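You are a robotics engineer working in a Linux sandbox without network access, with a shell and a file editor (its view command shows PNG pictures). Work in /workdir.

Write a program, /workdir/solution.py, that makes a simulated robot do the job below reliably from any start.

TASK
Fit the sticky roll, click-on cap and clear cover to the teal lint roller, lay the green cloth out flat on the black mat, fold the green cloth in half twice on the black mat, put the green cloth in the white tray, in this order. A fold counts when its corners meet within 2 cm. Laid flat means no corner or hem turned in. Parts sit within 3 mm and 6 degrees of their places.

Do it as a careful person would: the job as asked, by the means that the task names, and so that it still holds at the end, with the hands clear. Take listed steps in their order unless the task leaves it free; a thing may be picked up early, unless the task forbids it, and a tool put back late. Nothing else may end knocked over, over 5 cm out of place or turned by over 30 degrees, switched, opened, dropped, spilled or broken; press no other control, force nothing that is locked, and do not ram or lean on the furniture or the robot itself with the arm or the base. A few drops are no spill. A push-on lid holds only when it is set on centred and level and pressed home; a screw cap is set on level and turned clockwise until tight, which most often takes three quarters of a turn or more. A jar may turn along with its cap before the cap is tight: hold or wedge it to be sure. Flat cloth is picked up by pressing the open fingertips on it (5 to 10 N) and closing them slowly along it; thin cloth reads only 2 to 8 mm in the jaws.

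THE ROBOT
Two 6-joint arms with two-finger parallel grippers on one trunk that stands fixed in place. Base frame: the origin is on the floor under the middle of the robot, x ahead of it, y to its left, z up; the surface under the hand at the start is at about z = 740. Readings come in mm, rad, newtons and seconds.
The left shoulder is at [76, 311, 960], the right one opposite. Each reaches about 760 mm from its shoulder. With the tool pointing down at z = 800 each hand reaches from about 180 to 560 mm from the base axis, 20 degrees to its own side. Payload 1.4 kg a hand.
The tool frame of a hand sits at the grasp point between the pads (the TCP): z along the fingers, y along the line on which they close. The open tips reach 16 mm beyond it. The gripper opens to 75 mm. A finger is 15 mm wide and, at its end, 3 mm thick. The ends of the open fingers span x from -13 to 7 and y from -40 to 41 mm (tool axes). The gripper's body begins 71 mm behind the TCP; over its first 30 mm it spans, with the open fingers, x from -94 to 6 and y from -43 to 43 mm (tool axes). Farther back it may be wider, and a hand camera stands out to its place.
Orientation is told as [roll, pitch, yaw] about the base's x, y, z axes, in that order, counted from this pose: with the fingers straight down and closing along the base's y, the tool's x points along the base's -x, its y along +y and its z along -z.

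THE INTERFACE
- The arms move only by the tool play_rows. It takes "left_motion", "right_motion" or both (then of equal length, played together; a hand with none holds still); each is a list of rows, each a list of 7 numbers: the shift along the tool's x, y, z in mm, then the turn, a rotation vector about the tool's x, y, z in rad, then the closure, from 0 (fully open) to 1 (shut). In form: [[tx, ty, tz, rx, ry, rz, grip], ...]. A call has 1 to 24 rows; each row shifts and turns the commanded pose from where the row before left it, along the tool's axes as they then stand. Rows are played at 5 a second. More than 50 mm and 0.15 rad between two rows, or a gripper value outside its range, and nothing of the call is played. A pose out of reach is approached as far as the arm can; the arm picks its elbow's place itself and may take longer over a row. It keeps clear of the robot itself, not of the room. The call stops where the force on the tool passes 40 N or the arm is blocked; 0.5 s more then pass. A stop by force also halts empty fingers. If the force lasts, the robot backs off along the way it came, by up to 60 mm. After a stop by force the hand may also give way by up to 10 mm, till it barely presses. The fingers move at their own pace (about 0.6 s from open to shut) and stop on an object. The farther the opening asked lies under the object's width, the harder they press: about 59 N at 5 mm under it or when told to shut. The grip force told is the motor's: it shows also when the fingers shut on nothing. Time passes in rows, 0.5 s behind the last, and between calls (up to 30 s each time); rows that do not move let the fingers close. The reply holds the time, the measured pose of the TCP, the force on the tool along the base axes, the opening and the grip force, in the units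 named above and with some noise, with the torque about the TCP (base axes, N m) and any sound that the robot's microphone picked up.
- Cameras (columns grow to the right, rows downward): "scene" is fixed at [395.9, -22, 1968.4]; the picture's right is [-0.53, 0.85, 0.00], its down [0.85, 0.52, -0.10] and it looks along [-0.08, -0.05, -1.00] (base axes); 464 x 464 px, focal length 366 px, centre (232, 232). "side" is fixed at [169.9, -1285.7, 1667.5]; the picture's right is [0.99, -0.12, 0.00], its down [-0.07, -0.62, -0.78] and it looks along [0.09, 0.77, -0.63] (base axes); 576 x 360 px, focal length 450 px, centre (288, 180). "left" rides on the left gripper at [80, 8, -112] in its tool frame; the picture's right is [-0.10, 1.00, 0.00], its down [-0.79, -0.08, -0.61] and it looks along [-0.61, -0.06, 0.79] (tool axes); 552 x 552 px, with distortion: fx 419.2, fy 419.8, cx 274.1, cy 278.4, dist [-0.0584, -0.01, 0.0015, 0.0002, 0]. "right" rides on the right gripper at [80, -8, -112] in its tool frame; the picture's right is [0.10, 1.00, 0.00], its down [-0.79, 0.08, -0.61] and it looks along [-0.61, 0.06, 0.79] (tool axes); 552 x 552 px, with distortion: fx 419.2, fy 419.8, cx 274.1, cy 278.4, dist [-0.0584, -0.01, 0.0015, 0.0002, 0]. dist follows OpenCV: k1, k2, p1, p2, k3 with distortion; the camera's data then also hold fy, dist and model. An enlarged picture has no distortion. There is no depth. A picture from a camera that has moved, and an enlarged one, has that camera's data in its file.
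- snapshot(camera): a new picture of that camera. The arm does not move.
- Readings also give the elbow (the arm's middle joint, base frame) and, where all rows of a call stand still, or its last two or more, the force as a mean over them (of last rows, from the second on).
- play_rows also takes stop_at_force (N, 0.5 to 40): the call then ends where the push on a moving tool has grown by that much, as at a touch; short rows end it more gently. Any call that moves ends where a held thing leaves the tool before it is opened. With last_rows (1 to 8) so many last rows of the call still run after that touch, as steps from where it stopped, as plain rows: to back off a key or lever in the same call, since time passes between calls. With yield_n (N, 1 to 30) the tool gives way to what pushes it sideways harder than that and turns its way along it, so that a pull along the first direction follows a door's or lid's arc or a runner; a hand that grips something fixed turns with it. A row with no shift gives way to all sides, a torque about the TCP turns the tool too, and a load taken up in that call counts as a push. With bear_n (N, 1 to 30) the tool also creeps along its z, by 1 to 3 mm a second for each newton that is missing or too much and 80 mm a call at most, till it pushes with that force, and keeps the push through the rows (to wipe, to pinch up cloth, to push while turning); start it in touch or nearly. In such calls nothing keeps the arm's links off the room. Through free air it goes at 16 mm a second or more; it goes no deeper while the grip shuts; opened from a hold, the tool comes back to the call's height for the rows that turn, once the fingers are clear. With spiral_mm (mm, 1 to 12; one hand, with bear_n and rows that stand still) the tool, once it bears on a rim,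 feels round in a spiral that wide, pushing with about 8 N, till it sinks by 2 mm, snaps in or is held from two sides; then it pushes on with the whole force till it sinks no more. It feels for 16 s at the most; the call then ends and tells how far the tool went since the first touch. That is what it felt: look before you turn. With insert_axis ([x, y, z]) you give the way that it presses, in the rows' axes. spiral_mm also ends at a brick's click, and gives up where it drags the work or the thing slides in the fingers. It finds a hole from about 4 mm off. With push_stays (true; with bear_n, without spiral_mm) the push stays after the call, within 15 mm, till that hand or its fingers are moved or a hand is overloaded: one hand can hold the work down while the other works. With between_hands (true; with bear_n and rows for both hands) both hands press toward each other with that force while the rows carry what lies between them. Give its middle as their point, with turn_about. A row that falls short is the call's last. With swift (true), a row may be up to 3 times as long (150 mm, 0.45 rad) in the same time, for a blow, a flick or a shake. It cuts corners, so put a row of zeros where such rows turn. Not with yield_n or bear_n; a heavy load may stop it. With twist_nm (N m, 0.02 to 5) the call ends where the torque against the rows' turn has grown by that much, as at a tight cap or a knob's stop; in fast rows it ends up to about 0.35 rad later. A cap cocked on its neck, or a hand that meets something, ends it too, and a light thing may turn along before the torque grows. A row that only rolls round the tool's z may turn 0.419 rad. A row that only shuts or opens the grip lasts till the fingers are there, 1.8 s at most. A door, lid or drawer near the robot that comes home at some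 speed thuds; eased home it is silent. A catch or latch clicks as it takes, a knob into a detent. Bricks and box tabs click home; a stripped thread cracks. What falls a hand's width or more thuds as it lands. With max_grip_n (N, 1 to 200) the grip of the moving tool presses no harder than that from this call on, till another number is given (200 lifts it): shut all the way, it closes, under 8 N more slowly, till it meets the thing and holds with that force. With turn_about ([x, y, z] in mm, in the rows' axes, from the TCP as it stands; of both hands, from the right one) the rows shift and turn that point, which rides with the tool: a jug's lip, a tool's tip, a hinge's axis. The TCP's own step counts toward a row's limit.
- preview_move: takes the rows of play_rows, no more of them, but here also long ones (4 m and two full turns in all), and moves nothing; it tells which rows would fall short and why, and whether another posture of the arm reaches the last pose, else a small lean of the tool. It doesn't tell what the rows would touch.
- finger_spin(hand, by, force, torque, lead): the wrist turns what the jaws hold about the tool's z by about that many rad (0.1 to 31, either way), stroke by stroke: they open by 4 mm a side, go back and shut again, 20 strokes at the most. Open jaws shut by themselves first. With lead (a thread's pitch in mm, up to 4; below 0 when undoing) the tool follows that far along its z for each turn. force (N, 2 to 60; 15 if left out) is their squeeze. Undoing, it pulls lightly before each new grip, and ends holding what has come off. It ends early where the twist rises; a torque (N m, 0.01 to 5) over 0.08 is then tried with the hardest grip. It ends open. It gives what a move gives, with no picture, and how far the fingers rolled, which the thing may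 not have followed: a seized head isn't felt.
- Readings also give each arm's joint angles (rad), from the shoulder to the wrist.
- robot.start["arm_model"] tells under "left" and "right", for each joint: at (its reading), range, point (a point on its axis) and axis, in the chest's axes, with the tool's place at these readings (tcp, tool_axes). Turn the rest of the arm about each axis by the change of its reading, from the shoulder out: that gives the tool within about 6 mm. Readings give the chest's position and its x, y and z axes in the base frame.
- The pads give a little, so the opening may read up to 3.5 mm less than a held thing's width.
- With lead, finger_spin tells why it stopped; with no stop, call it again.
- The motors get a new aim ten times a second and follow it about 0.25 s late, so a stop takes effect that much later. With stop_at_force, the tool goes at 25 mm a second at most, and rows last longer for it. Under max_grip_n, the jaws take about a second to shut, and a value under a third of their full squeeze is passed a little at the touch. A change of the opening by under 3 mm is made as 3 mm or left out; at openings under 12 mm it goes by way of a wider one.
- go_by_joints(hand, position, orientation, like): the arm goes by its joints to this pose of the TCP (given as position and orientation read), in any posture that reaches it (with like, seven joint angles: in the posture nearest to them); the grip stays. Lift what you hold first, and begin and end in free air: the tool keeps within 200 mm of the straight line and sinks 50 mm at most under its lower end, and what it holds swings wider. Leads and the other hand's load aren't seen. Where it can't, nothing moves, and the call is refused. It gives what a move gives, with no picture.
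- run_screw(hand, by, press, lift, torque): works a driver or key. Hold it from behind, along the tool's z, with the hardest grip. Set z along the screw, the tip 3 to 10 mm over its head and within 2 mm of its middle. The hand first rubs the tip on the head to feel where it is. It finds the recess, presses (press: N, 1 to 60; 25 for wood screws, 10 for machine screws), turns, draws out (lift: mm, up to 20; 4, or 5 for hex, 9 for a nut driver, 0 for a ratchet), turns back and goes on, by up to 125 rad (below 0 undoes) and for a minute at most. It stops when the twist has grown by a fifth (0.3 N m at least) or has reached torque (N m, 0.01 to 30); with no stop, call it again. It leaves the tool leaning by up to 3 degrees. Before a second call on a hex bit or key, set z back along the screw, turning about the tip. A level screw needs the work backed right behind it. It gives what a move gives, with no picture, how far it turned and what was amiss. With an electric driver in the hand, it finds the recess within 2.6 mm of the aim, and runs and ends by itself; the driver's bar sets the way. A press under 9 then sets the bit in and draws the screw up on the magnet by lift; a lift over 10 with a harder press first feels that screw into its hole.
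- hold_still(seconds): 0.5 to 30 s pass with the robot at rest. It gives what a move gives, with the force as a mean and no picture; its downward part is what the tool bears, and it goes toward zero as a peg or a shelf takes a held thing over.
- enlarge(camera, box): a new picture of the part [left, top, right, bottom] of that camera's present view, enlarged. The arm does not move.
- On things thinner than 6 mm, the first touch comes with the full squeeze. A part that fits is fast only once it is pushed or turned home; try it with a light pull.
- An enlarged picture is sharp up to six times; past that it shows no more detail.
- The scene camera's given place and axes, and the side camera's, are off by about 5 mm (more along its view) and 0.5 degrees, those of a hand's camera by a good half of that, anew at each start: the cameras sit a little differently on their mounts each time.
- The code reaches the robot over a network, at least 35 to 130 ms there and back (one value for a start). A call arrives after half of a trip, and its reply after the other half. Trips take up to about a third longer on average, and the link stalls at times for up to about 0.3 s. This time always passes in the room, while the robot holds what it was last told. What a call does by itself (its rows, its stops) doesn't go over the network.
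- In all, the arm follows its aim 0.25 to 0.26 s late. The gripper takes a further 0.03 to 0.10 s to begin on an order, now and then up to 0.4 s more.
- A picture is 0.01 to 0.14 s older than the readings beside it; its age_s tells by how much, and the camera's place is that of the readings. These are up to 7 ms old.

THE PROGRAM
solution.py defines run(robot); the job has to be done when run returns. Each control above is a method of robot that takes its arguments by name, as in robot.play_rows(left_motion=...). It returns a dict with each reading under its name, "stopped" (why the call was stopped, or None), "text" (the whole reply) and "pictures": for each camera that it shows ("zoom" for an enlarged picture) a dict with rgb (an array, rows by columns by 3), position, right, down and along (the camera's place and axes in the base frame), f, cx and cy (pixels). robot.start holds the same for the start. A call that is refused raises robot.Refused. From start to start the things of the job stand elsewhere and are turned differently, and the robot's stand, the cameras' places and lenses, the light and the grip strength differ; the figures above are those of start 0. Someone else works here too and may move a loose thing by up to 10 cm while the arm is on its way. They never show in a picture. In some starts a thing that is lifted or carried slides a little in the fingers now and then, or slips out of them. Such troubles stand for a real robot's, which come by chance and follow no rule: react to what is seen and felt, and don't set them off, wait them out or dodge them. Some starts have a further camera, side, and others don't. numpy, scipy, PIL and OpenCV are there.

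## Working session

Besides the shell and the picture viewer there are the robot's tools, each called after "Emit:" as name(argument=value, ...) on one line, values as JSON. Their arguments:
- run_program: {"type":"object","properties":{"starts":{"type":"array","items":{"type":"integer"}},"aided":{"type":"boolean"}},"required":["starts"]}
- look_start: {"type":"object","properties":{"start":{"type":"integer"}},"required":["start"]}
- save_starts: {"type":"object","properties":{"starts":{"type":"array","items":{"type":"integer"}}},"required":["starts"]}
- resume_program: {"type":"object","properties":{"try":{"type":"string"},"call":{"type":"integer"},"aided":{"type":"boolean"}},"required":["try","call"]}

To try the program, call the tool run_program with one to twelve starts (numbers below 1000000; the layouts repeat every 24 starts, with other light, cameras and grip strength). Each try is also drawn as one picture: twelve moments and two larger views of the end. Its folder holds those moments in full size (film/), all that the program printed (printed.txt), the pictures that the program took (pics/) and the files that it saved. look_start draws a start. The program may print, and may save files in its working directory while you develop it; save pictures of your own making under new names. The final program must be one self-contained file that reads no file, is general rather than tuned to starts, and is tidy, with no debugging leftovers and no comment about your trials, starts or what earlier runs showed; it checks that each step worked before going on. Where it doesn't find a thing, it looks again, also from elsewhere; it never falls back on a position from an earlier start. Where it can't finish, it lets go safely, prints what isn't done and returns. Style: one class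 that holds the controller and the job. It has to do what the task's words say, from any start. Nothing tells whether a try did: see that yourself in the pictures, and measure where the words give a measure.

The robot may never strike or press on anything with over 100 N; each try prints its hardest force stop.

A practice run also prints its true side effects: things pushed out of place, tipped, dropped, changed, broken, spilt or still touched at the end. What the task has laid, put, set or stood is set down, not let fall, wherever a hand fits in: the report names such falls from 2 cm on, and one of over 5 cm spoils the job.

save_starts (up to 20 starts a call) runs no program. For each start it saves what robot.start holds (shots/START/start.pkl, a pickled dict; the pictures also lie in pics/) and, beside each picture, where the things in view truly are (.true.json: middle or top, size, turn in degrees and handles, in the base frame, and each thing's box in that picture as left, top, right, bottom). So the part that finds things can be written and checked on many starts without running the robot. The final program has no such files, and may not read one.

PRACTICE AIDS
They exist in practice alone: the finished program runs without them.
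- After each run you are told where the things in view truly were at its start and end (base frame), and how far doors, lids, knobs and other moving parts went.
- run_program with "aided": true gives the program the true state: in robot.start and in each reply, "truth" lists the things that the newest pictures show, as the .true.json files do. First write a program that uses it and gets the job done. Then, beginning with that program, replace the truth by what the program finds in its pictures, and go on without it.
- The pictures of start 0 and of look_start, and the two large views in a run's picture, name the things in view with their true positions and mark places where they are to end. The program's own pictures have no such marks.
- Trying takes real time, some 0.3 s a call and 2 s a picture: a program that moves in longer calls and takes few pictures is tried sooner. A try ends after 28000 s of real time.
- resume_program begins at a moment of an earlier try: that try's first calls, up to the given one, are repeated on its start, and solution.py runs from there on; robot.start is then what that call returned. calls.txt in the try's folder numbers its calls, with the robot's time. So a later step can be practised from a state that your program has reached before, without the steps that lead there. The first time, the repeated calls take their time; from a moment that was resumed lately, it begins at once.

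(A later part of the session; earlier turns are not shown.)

View /workdir/dev/t.png

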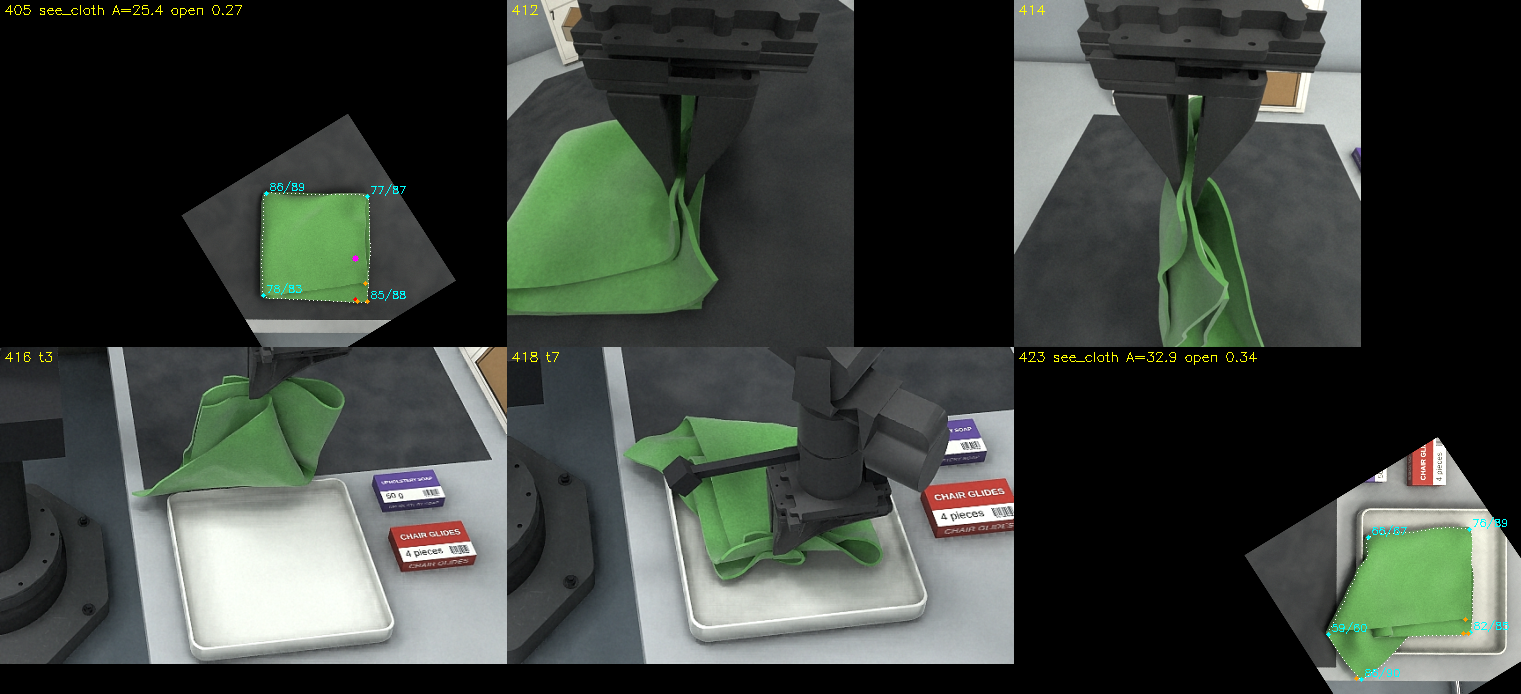

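```bash
cd /workdir && ls -la . src dev && wc -l src/* dev/*.py && cat build.sh
```

```text
.:
total 136
drwxr-xr-x  9 agent agent  4096 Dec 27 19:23 .
drwxr-xr-x 22 root  root   4096 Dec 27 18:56 ..
drwxr-xr-x  2 agent agent  4096 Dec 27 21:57 __pycache__
-rwxr-xr-x  1 agent agent   492 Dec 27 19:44 build.sh
drwxr-xr-x  2 agent agent  4096 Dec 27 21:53 dev
drwxr-xr-x  2 agent agent  4096 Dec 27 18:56 pics
drwxr-xr-x 51 agent agent  4096 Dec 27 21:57 runs
drwxr-xr-x 26 agent agent  4096 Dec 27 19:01 shots
-rw-r--r--  1 agent agent 94478 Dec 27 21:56 solution.py
drwxr-xr-x  2 agent agent  4096 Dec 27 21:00 src
drwxr-xr-x  3 agent agent  4096 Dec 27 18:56 start0

dev:
total 8712
drwxr-xr-x 2 agent agent    4096 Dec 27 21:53 .
drwxr-xr-x 9 agent agent    4096 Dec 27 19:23 ..
-rw-r--r-- 1 agent agent     436 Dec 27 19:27 cal1.py
-rw-r--r-- 1 agent agent    1912 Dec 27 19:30 cal2.py
-rw-r--r-- 1 agent agent    1176 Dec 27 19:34 cal3.py
-rw-r--r-- 1 agent agent    2351 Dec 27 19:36 cal4.py
-rw-r--r-- 1 agent agent     244 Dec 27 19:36 cal5.py
-rw-r--r-- 1 agent agent     816 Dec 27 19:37 cal6.npy
-rw-r--r-- 1 agent agent    1839 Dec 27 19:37 cal6.py
-rw-r--r-- 1 agent agent    1478 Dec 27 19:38 cal7.py
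-rw-r--r-- 1 agent agent    1940 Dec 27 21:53 cl_view.py
-rw-r--r-- 1 agent agent    6972 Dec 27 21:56 clk.py
-rw-r--r-- 1 agent agent    2678 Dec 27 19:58 clkit.py
-rw-r--r-- 1 agent agent    1589 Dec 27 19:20 const.py
-rw-r--r-- 1 agent agent    3334 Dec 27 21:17 dbg.py
-rw-r--r-- 1 agent agent    1770 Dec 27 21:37 dry.py
-rw-r--r-- 1 agent agent      67 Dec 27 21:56 e1.py
-rw-r--r-- 1 agent agent    1315 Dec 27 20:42 exp_a.py
-rw-r--r-- 1 agent agent    4513 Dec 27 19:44 exp_asm1.py
-rw-r--r-- 1 agent agent    7039 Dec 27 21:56 exp_c.py
-rw-r--r-- 1 agent agent    2595 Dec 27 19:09 exp_cal.py
-rw-r--r-- 1 agent agent     645 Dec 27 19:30 exp_cal2.py
-rw-r--r-- 1 agent agent    2117 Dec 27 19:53 exp_cl1.py
-rw-r--r-- 1 agent agent    4089 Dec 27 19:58 exp_cl2.py
-rw-r--r-- 1 agent agent    2440 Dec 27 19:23 exp_data.py
-rw-r--r-- 1 agent agent    2295 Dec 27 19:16 exp_id.py
-rw-r--r-- 1 agent agent     916 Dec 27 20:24 exp_trim.py
-rw-r--r-- 1 agent agent     466 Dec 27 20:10 exp_zone.py
-rw-r--r-- 1 agent agent    2497 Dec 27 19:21 fing.py
-rw-r--r-- 1 agent agent    4851 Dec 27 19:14 fit1.py
-rw-r--r-- 1 agent agent     325 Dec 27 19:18 id.py
-rw-r--r-- 1 agent agent    2161 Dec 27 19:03 kin.py
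-rw-r--r-- 1 agent agent    1313 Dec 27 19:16 lag.py
-rw-r--r-- 1 agent agent 3853979 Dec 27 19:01 m0.png
-rw-r--r-- 1 agent agent 3893156 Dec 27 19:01 m1.png
-rw-r--r-- 1 agent agent     510 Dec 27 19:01 mont.py
-rw-r--r-- 1 agent agent     545 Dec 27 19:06 o1.py
-rw-r--r-- 1 agent agent    1229 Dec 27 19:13 o2.py
-rw-r--r-- 1 agent agent    1234 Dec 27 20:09 off.py
-rw-r--r-- 1 agent agent     586 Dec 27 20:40 ov.py
-rw-r--r-- 1 agent agent     568 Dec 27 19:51 sv.py
-rw-r--r-- 1 agent agent  971646 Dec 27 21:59 t.png
-rw-r--r-- 1 agent agent     662 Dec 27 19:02 tile.py
-rw-r--r-- 1 agent agent     831 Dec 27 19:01 tr.py
-rw-r--r-- 1 agent agent    1271 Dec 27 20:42 tr_asm.py
-rw-r--r-- 1 agent agent    1622 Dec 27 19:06 u.py
-rw-r--r-- 1 agent agent     765 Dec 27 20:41 x.py

src:
total 92
drwxr-xr-x 2 agent agent  4096 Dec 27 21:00 .
drwxr-xr-x 9 agent agent  4096 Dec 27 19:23 ..
-rw-r--r-- 1 agent agent 15860 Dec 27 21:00 a_head.py
-rw-r--r-- 1 agent agent 11339 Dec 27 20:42 b_parts.py
-rw-r--r-- 1 agent agent  3511 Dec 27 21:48 b_shape.py
-rw-r--r-- 1 agent agent 22417 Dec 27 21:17 c_ctrl.py
-rw-r--r-- 1 agent agent 19305 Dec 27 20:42 d_roller.py
-rw-r--r-- 1 agent agent  5641 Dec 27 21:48 e_cloth.py
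   344 src/a_head.py
   209 src/b_parts.py
    81 src/b_shape.py
   407 src/c_ctrl.py
   353 src/d_roller.py
    90 src/e_cloth.py
     8 dev/cal1.py
    32 dev/cal2.py
    22 dev/cal3.py
    31 dev/cal4.py
     6 dev/cal5.py
    25 dev/cal6.py
    18 dev/cal7.py
    30 dev/cl_view.py
    85 dev/clk.py
    45 dev/clkit.py
    25 dev/const.py
    61 dev/dbg.py
    27 dev/dry.py
     3 dev/e1.py
    15 dev/exp_a.py
    58 dev/exp_asm1.py
    88 dev/exp_c.py
    39 dev/exp_cal.py
    14 dev/exp_cal2.py
    26 dev/exp_cl1.py
    63 dev/exp_cl2.py
    34 dev/exp_data.py
    36 dev/exp_id.py
    13 dev/exp_trim.py
     9 dev/exp_zone.py
    42 dev/fing.py
    78 dev/fit1.py
     6 dev/id.py
    44 dev/kin.py
    24 dev/lag.py
    11 dev/mont.py
     9 dev/o1.py
    21 dev/o2.py
    19 dev/off.py
     8 dev/ov.py
     8 dev/sv.py
    17 dev/tile.py
    13 dev/tr.py
    13 dev/tr_asm.py
    35 dev/u.py
    12 dev/x.py
  2657 total
#!/bin/bash
# usage: build.sh [experiment file [checkpoint]]
cd /workdir
if [ -n "$1" ]; then cat src/[a-y]_*.py dev/dbg.py "$1" > solution.py
 if [ -n "$2" ]; then python3 -c "
import sys,base64,zlib,pickle
b=open('$2','rb').read(); print('RESUME=',base64.b64encode(zlib.compress(b))); print('resume at call',pickle.loads(b)['n'],file=sys.stderr)" >> solution.py; else echo "RESUME=None" >> solution.py; fi
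else cat src/[a-z]_*.py > solution.py; fi
python3 -m py_compile solution.py && date
```

```bash
cd /workdir && cat src/a_head.py src/b_shape.py
```

```text
"""Assembles a lint roller, then spreads, folds and stows a cloth with two soft arms.

Lengths are in mm, angles in rad, poses are 4 x 4 matrices in the base frame.
"""
import itertools

import cv2
import numpy as np
from scipy import ndimage, optimize
from scipy.spatial.transform import Rotation

deg = np.radians
UP = np.array([0.0, 0.0, 1.0])
HANDS = ("left", "right")
SIDE = {"left": 1.0, "right": -1.0}
OTHER = {"left": "right", "right": "left"}

# The arms. Joint order: base, shoulder, elbow, wrist pitch, wrist yaw, roll.
TOOL_DOWN = np.diag([-1.0, 1.0, -1.0])
TOOL_AHEAD = np.array([[0.0, 0.0, 1.0], [0.0, 1.0, 0.0], [-1.0, 0.0, 0.0]])
LINKS = np.array([[20.0, 0, 0], [0, 0, 264.0], [245.0, 0, 60.0], [74.0, 0, 0]])
WRIST_TO_TCP = np.array([44.0, 0.0, 166.3])
JOINT_LOW = np.array([-2.4, -0.55, -1.10, -1.47, -1.45, -1.98])
JOINT_HIGH = np.array([2.4, 2.0, 1.40, 1.47, 1.45, 1.98])
STIFFNESS = np.array([75e3, 75e3, 75e3, 17e3, 17e3, 17e3])  # N mm per rad
FRICTION_LAG = deg([0.25, 0.72, 0.42, 0.35, 0.30, 0.32])
MOTOR_PLAY = deg([0.16, 0.05, 0.01, 0.02, 0.06, 0.04])  # the link trails the motor
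WEIGHT_PLAY = deg([0.0, 0.05, 0.0, 0.13, 0.08, 0.07])  # the link hangs on one flank of its gears
FLEX = deg([0.0, 0.05, 0.0, 0.25, 0.36, 0.0])  # per N m
OPENING = 75.0
TIP = 16.0
PINCH = 40.0  # the opening from which cloth is pinched
GENTLE_GRIP, FIRM_GRIP = 10.0, 28.0  # N

# Straight pieces of a finger's outline as its camera sees it: two ends and the way outward,
# each as (x, distance from the pad's face, z).
FINGER_EDGES = np.array([
    [[4.6, 0.4, 16.0], [4.6, 1.2, 16.0], [1, 0, 1]],
    [[4.0, 4.7, 12.0], [5.0, 7.4, -8.0], [0, 1, 0]],
    [[6.0, 10.1, -19.0], [6.0, 19.8, -42.0], [0, 1, 0]],
    [[-2.9, 0.0, 14.5], [-7.0, 0.0, 11.0], [0, -1, 0]],
    [[-15.9, 0.0, 1.0], [-37.2, 0.0, -32.0], [0, -1, 0]]])

TABLE = 740.0
MAT_SIZE = np.array([440.0, 490.0])
TABLE_LOW, TABLE_HIGH = np.array([-240.0, -560.0]), np.array([450.0, 900.0])  # from the mat's middle


class Trouble(Exception):
    """A step of the job could not be done."""


# ---------------------------------------------------------------- geometry

def unit(vectors):
    vectors = np.asarray(vectors, float)
    return vectors / np.maximum(np.linalg.norm(vectors, axis=-1, keepdims=True), 1e-9)


def turn(axis, angle):
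    """Rotation matrices about the x, y or z axis (0, 1, 2)."""
    angle = np.asarray(angle, float)
    i, j = (axis + 1) % 3, (axis + 2) % 3
    matrix = np.zeros(angle.shape + (3, 3))
    matrix[..., axis, axis] = 1.0
    matrix[..., i, i] = matrix[..., j, j] = np.cos(angle)
    matrix[..., j, i] = np.sin(angle)
    matrix[..., i, j] = -np.sin(angle)
    return matrix


def make_pose(position, rotation):
    position, rotation = np.asarray(position, float), np.asarray(rotation, float)
    pose = np.zeros(np.broadcast_shapes(position.shape[:-1], rotation.shape[:-2]) + (4, 4))
    pose[..., :3, :3], pose[..., :3, 3], pose[..., 3, 3] = rotation, position, 1.0
    return pose


def small_pose(shift_and_turn):
    return make_pose(shift_and_turn[..., :3], Rotation.from_rotvec(shift_and_turn[..., 3:]).as_matrix())


def tool_pose(position, yaw, tilt, roll=0.0):
    """The tool at a point, its fingers leaning by `tilt` from straight down toward `yaw`."""
    return make_pose(position, turn(2, yaw) @ turn(1, -np.asarray(tilt)) @ turn(0, roll) @ TOOL_DOWN)


def shifted(pose, shift):
    return make_pose(pose[..., :3, 3] + shift, pose[..., :3, :3])


def backed(pose, distance):
    """A tool pose drawn back along the fingers."""
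    return shifted(pose, -distance * pose[..., :3, 2])


def transform(pose, points):
    return np.asarray(points, float) @ np.swapaxes(pose[..., :3, :3], -1, -2) + pose[..., None, :3, 3]


def rotation_between(start, end):
    """The rotation vector from one pose to another, in the axes of the first."""
    return Rotation.from_matrix(start[:3, :3].T @ end[:3, :3]).as_rotvec()


def blend(start, end, fractions):
    """Poses on the straight way between two poses."""
    fractions = np.asarray(fractions, float)[:, None]
    turns = Rotation.from_rotvec(fractions * rotation_between(start, end)).as_matrix()
    return make_pose(start[:3, 3] + fractions * (end[:3, 3] - start[:3, 3]), start[:3, :3] @ turns)


def along_polyline(corners, fractions):
    """Points at given fractions of each side of an open polyline, with the sides' directions."""
    sides = np.diff(corners, axis=0)
    points = corners[:-1, None] + np.asarray(fractions)[None, :, None] * sides[:, None]
    return points.reshape(-1, corners.shape[1]), np.repeat(unit(sides), len(fractions), axis=0)


def robust_fit(misfits, start, rounds=4, soft=1.5):
    """Parameters that make the misfits small, outliers aside; each is expected to be 0 +- 1."""
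    values, identity = np.array(start, float), np.eye(len(start))
    for _ in range(rounds):
        base = misfits(values)
        slopes = np.column_stack([(misfits(values + 1e-3 * step) - base) / 1e-3 for step in identity])
        change = np.zeros(len(values))
        for _ in range(6):
            weighted = slopes.T / (1.0 + ((base + slopes @ change) / soft) ** 2)
            change = -np.linalg.solve(weighted @ slopes + identity, weighted @ base + values)
        values = values + change
    return values


# ---------------------------------------------------------------- kinematics

def arm_base(hand):
    return np.array([60.0, 300.0 * SIDE[hand], 960.0])


def bearing(hand, place):
    """The direction in which an arm reaches for a place."""
    away = np.asarray(place)[..., :2] - arm_base(hand)[:2]
    return np.arctan2(away[..., 1], away[..., 0])


def arm_chain(hand, joints):
    """Tool pose, the places of base, shoulder, elbow, wrist pitch and wrist, and the joint axes."""
    joints = np.asarray(joints, float)
    swing = turn(2, joints[..., 0])
    pitches = np.cumsum(joints[..., 1:4], axis=-1)
    frames = [swing] + [swing @ turn(1, pitches[..., i]) for i in range(3)]
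    places = [np.broadcast_to(arm_base(hand), joints.shape[:-1] + (3,))]
    for frame, link in zip(frames, LINKS):
        places.append(places[-1] + frame @ link)
    rotation = frames[3] @ turn(2, joints[..., 4]) @ turn(0, joints[..., 5]) @ TOOL_AHEAD
    axes = [swing[..., 2]] + [swing[..., 1]] * 3 + [frames[3][..., 2], rotation[..., 2]]
    pose = make_pose(places[4] + rotation @ WRIST_TO_TCP, rotation)
    return pose, np.stack(places, axis=-2), np.stack(axes, axis=-2)


def forward(hand, joints):
    return arm_chain(hand, joints)[0]


def inverse(hand, pose):
    """Joint angles for tool poses; a pose out of reach gives a stretched elbow."""
    rotation = pose[..., :3, :3]
    wrist = pose[..., :3, 3] - rotation @ WRIST_TO_TCP - arm_base(hand)
    swing = np.arctan2(wrist[..., 1], wrist[..., 0])
    local = turn(2, -swing) @ rotation @ TOOL_AHEAD.T
    pitch = np.arctan2(-local[..., 2, 0], local[..., 0, 0])
    yaw = np.arcsin(np.clip(local[..., 1, 0], -1, 1))
    roll = np.arctan2(-local[..., 1, 2], local[..., 1, 1])
    out = np.hypot(wrist[..., 0], wrist[..., 1]) - LINKS[0, 0] - LINKS[3, 0] * np.cos(pitch)
    high = wrist[..., 2] + LINKS[3, 0] * np.sin(pitch)
    upper, fore = np.linalg.norm(LINKS[1:3], axis=1)
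    bend = np.arccos(np.clip((out ** 2 + high ** 2 - upper ** 2 - fore ** 2) / (2 * upper * fore), -1, 1))
    shoulder = np.arctan2(out, high) - np.arctan2(fore * np.sin(bend), upper + fore * np.cos(bend))
    elbow = bend - np.arctan2(LINKS[2, 0], LINKS[2, 2])
    return np.stack([swing, shoulder, elbow, pitch - shoulder - elbow, yaw, roll], axis=-1)


def jacobian(hand, joints):
    """Shift of the TCP for each radian of each joint, one row a joint."""
    pose, places, axes = arm_chain(hand, joints)
    return np.cross(axes, pose[..., None, :3, 3] - places[..., [0, 1, 2, 3, 4, 4], :])


def sag(hand, joints):
    """How far the arm's weight turns each link away from its motor."""
    pose, places, axes = arm_chain(hand, joints)
    masses = [(places[..., 1:3, :].mean(axis=-2), 1.2, 1), (places[..., 2:4, :].mean(axis=-2), 1.0, 2),
              (places[..., 4, :], 0.85, 3), (transform(pose, [[-40, 0, -90]])[..., 0, :], 0.7, 5)]
    torques = np.zeros(axes.shape[:-1])
    for centre, mass, last in masses:
        levers = centre[..., None, :] - places[..., [0, 1, 2, 3, 4, 4], :]
        torques += np.sum(np.cross(levers, -0.00981 * mass * UP) * axes, axis=-1) * (np.arange(6) <= last)
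    return FLEX * torques + WEIGHT_PLAY * np.tanh(torques / 0.05)


def base_error(hand, shift_and_turn):
    """The motion that takes an arm from its nominal place to its true one."""
    base = arm_base(hand)
    return shifted(small_pose(shift_and_turn), base) @ make_pose(-base, np.eye(3))


def hand_spheres(width):
    """The gripper with its camera as spheres (x, y, z, radius) in the tool frame."""
    spheres = [(80, 0, -114, 22), (55, 0, -117, 11), (30, 0, -119, 9), (5, 0, -121, 9),
               (-44, 0, -115, 35), (-44, 0, -150, 35), (-44, 0, -185, 35), (-86, 0, -105, 18)]
    spheres += [(x, y, -86, 15) for x in (-8, -35, -62, -82) for y in (-31, 0, 31)]
    for z, thick, xs in ((12, 4, (2, -4)), (0, 8, (2, -12)), (-15, 12, (0, -16, -30)),
                         (-32, 18, (-3, -25, -48)), (-50, 24, (-6, -30, -55, -80)),
                         (-68, 26, (-7, -35, -62, -82))):
        spheres += [(x, side * (width + thick) / 2, z, thick / 2) for x in xs for side in (-1, 1)]
    return np.array(spheres, float)


def arm_spheres(hand, joints, in_hand):
    """Centres and radii of spheres that cover the arm and those given in the tool frame."""
    pose, places, axes = arm_chain(hand, joints)
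    shoulder, elbow, pitch, wrist = (places[..., i, :] for i in range(1, 5))
    links = [(wrist + 62 * axes[..., 4, :], 42), (pitch, 42), (elbow, 52)]
    links += [(elbow + (pitch - elbow) * t, 42) for t in (0.2, 0.4, 0.6, 0.8)]
    links += [(shoulder + (elbow - shoulder) * t, 40) for t in (0.4, 0.7)]
    centres = np.concatenate([transform(pose, in_hand[:, :3]),
                              np.stack([centre for centre, _ in links], axis=-2)], axis=-2)
    return centres, np.concatenate([in_hand[:, 3], [radius for _, radius in links]])


# ---------------------------------------------------------------- pictures

def camera_pose(picture):
    axes = np.column_stack([picture["right"], picture["down"], picture["along"]])
    return make_pose(picture["position"], Rotation.from_matrix(axes).as_matrix())


def project(view, points, pose=None):
    """Pixel places of points; those behind the camera come out far off the picture."""
    pose = view["pose"] if pose is None else pose
    local = (np.asarray(points, float) - pose[:3, 3]) @ pose[:3, :3]
    depth = local[..., 2:]
    return np.where(depth > 5.0, view["f"] * local[..., :2] / np.maximum(depth, 5.0) + view["centre"], -1e4)


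def rays(view, pixels):
    flat = (np.asarray(pixels, float) - view["centre"]) / view["f"]
    return unit(np.concatenate([flat, np.ones(flat.shape[:-1] + (1,))], axis=-1) @ view["pose"][:3, :3].T)


def at_height(view, pixels, z):
    """The points at height z that are seen at these pixels."""
    origin, directions = view["pose"][:3, 3], rays(view, pixels)
    return origin + directions * (np.asarray(z)[..., None] - origin[2]) / np.minimum(directions[..., 2:], -1e-3)


def sample(image, pixels, outside=np.nan):
    return ndimage.map_coordinates(image, [pixels[..., 1] - 0.5, pixels[..., 0] - 0.5], order=1, cval=outside)


def brightness(view, blur=1.0):
    return ndimage.gaussian_filter(np.log(view["rgb"].astype(np.float32).mean(axis=2) + 8.0), blur)


def plan_image(view, low, high, z, step):
    """The picture drawn on the level plane at height z; rows run along x, columns along y."""
    xs, ys = np.arange(low[0], high[0], step), np.arange(low[1], high[1], step)
    grid = np.stack(np.broadcast_arrays(xs[:, None], ys[None, :], z), axis=-1)
    pixels = (project(view, grid) - 0.5).astype(np.float32)
    return cv2.remap(view["rgb"], pixels[..., 0], pixels[..., 1], cv2.INTER_LINEAR)


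def outward_normals(view, points, tangents, outward):
    """Pixel places of outline points, and the outline's outward normals in the picture."""
    pixels = project(view, points)
    along = unit(project(view, points + 0.2 * tangents) - pixels)
    normals = np.column_stack([-along[:, 1], along[:, 0]])
    facing = np.sum((project(view, points + 0.2 * outward) - pixels) * normals, axis=1)
    return pixels, normals * np.where(facing < 0, -1.0, 1.0)[:, None]


def rising_edges(image, pixels, normals, reach, least, share=0.0):
    """The first rise of `image` along each normal that has a share of the steepest one there.

    Returns the places of the rises and which of them were found.
    """
    steps = np.arange(-reach, reach + 0.25, 0.5)
    profile = sample(image, pixels[:, None] + steps[None, :, None] * normals[:, None])
    rise = np.nan_to_num(profile[:, 4:] - profile[:, :-4], nan=-1.0)
    columns, rows = np.arange(rise.shape[1]), np.arange(len(rise))
    first = (rise > np.maximum(least, share * rise.max(axis=1, keepdims=True))).argmax(axis=1)[:, None]
    peak = np.where((columns >= first) & (columns < first + 10), rise, -1.0).argmax(axis=1)
    inner = np.clip(peak, 1, len(columns) - 2)
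    before, top, after = (rise[rows, inner + k] for k in (-1, 0, 1))
    found = (top > least) & (peak == inner) & (before > 0) & (after > 0)
    fine = np.clip((before - after) / (2 * np.minimum(before - 2 * top + after, -1e-6)), -1, 1)
    return pixels + (steps[inner + 2] + 0.5 * fine)[:, None] * normals, found


def finger_outline(width):
    """Points on the outline of both fingers in the tool frame, with tangents and outward ways."""
    parts = []
    for mirror in ([1, -1, 1], [1, 1, 1]):
        for edge in FINGER_EDGES:
            points, tangents = along_polyline((edge[:2] + [0, width / 2, 0]) * mirror, np.linspace(0, 1, 4))
            parts.append((points, tangents, np.tile(edge[2] * mirror, (len(points), 1))))
    return [np.concatenate(column) for column in zip(*parts)]


def mat_outline(mat, count=40):
    """Points on the edge of a mat given as (x, y, yaw), with tangents and outward ways."""
    square = np.array([[-1, -1, 0], [1, -1, 0], [1, 1, 0], [-1, 1, 0], [-1, -1, 0]]) * np.append(MAT_SIZE / 2, 0)
    corners = square @ turn(2, mat[2]).T + [mat[0], mat[1], TABLE]
    points, tangents = along_polyline(corners, np.linspace(0.02, 0.98, count))
    return points, tangents, np.cross(tangents, UP)


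def gripper_mask(view, width):
    """The pixels of a hand camera's picture that its own gripper may cover."""
    mask = np.zeros(view["rgb"].shape[:2], np.uint8)
    finger = np.array([[8, -2, 19], [8, 7, 19], [-13, -2, 11], [8, 11, -12], [-50, -2, -45],
                       [8, -2, -72], [8, 28, -50], [8, 28, -75]]) + [0, width / 2, 0]
    body = np.array([[x, y, z] for x in (-60, 8) for y in (-70, 70) for z in (-63, -105)])
    for solid in (finger, finger * [1, -1, 1], body):
        outline = cv2.convexHull(project(view, solid, view["mount"]).astype(np.int32))
        cv2.fillConvexPoly(mask, outline, 1)
    return mask


def in_sight(mask, pixels, border=4):
    """Which pixels lie in the picture and off the mask."""
    height, width = mask.shape
    inside = np.all((pixels > border) & (pixels < [width - border, height - border]), axis=-1)
    index = np.where(inside[..., None], pixels, 0).astype(int)
    return inside & (mask[index[..., 1], index[..., 0]] == 0)


def blobs(mask, least):
    """The connected patches of a mask that have at least so many pixels, largest first."""
    _, labels, stats, _ = cv2.connectedComponentsWithStats(mask.astype(np.uint8))
    order = np.argsort(-stats[1:, cv2.CC_STAT_AREA]) + 1
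    return [labels == label for label in order if stats[label, cv2.CC_STAT_AREA] >= least]




# ---------------------------------------------------------------- the cloth's outline

def cloth_outline(view, low, high, step=1.5):
    """The outline of the cloth on the table, counterclockwise with a point each mm, or None."""
    plan = plan_image(view, low, high, TABLE + 2.0, step)
    core = tinted(plan, view["cast"], "cloth")
    if core.sum() * step ** 2 < 3000.0:
        return None
    balanced = cv2.GaussianBlur(plan.astype(np.float32), (0, 0), 0.7) / np.exp(np.insert(view["cast"], 1, 0.0))
    green = balanced[..., 1] - balanced[..., [0, 2]].max(axis=2)
    patch = blobs(ndimage.binary_dilation(core, iterations=3) & (green > 0.4 * np.median(green[core])), 1)[0]
    contour = cv2.findContours(patch.astype(np.uint8), cv2.RETR_EXTERNAL, cv2.CHAIN_APPROX_NONE)[0][0][:, 0, ::-1]
    points = ndimage.gaussian_filter1d(low + step * contour, 1.5, axis=0, mode="wrap")
    points = np.vstack([points, points[0]])[::1 if area(points) > 0 else -1]
    way = np.append(0.0, np.cumsum(np.linalg.norm(np.diff(points, axis=0), axis=1)))
    return np.column_stack([np.interp(np.arange(way[-1]), way, column) for column in points.T])


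def cross(a, b):
    return a[..., 0] * b[..., 1] - a[..., 1] * b[..., 0]


def area(outline):
    return cross(outline, np.roll(outline, -1, axis=0)).sum() / 2


def direction(vectors):
    return np.arctan2(vectors[..., 1], vectors[..., 0])


def wrapped(angles):
    return (angles + np.pi) % (2 * np.pi) - np.pi


def bends(outline, near, far):
    """By how much the outline turns left at each point, judged by the stretches before and after it."""
    before = np.roll(outline, near, axis=0) - np.roll(outline, far, axis=0)
    after = np.roll(outline, -far, axis=0) - np.roll(outline, -near, axis=0)
    return wrapped(direction(after) - direction(before))


def sharp_points(outline, least):
    """Indices of the points at which the outline turns left sharply, by at least so much."""
    bend = bends(outline, 0, 12)
    return np.flatnonzero((bend == ndimage.maximum_filter1d(bend, 25, mode="wrap")) & (bend > least))


def straight_run(outline, index, sense):
    """How far the outline goes on from a corner, forward (1) or backward (-1), till it bends off."""
    points = outline[(index + sense * np.arange(430)) % len(outline)]
    headings = direction(points[12:] - points[:-12])
    for length in range(20, 400):
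        if (abs(wrapped(headings[length] - headings[length - 14])) > deg(25)
                or abs(wrapped(headings[length] - direction(points[40] - points[4]))) > deg(35)):
            return length + 4
    return 400


def squareness(outline):
    """How much each point of the outline looks like a corner of the cloth lying flat, from 0 to 1."""
    close, wide = bends(outline, 3, 15) - deg(88), bends(outline, 4, 45) - deg(90)
    return np.exp(-(close / deg(25)) ** 2 - (wide / deg(30)) ** 2)


def inside(outline, index, depth):
    """The point that lies so far inside the outline at a corner or on an edge."""
    before, here, after = outline[(index + np.array([-35, 0, 35])) % len(outline)]
    tangents = unit([here - before, after - here])
    normals = tangents[:, ::-1] * [-1, 1]
    return here + depth * normals.sum(axis=0) / max(1.0 + normals[0] @ normals[1], 0.6)


def tip_pose(tips, rotation):
    """The tool with the middle between its fingertips at a point."""
    return make_pose(tips - rotation @ [1.5, 0.0, TIP], rotation)


def fingertips(pose):
    return transform(pose, [[1.5, 0.0, TIP]])[..., 0, :]
```

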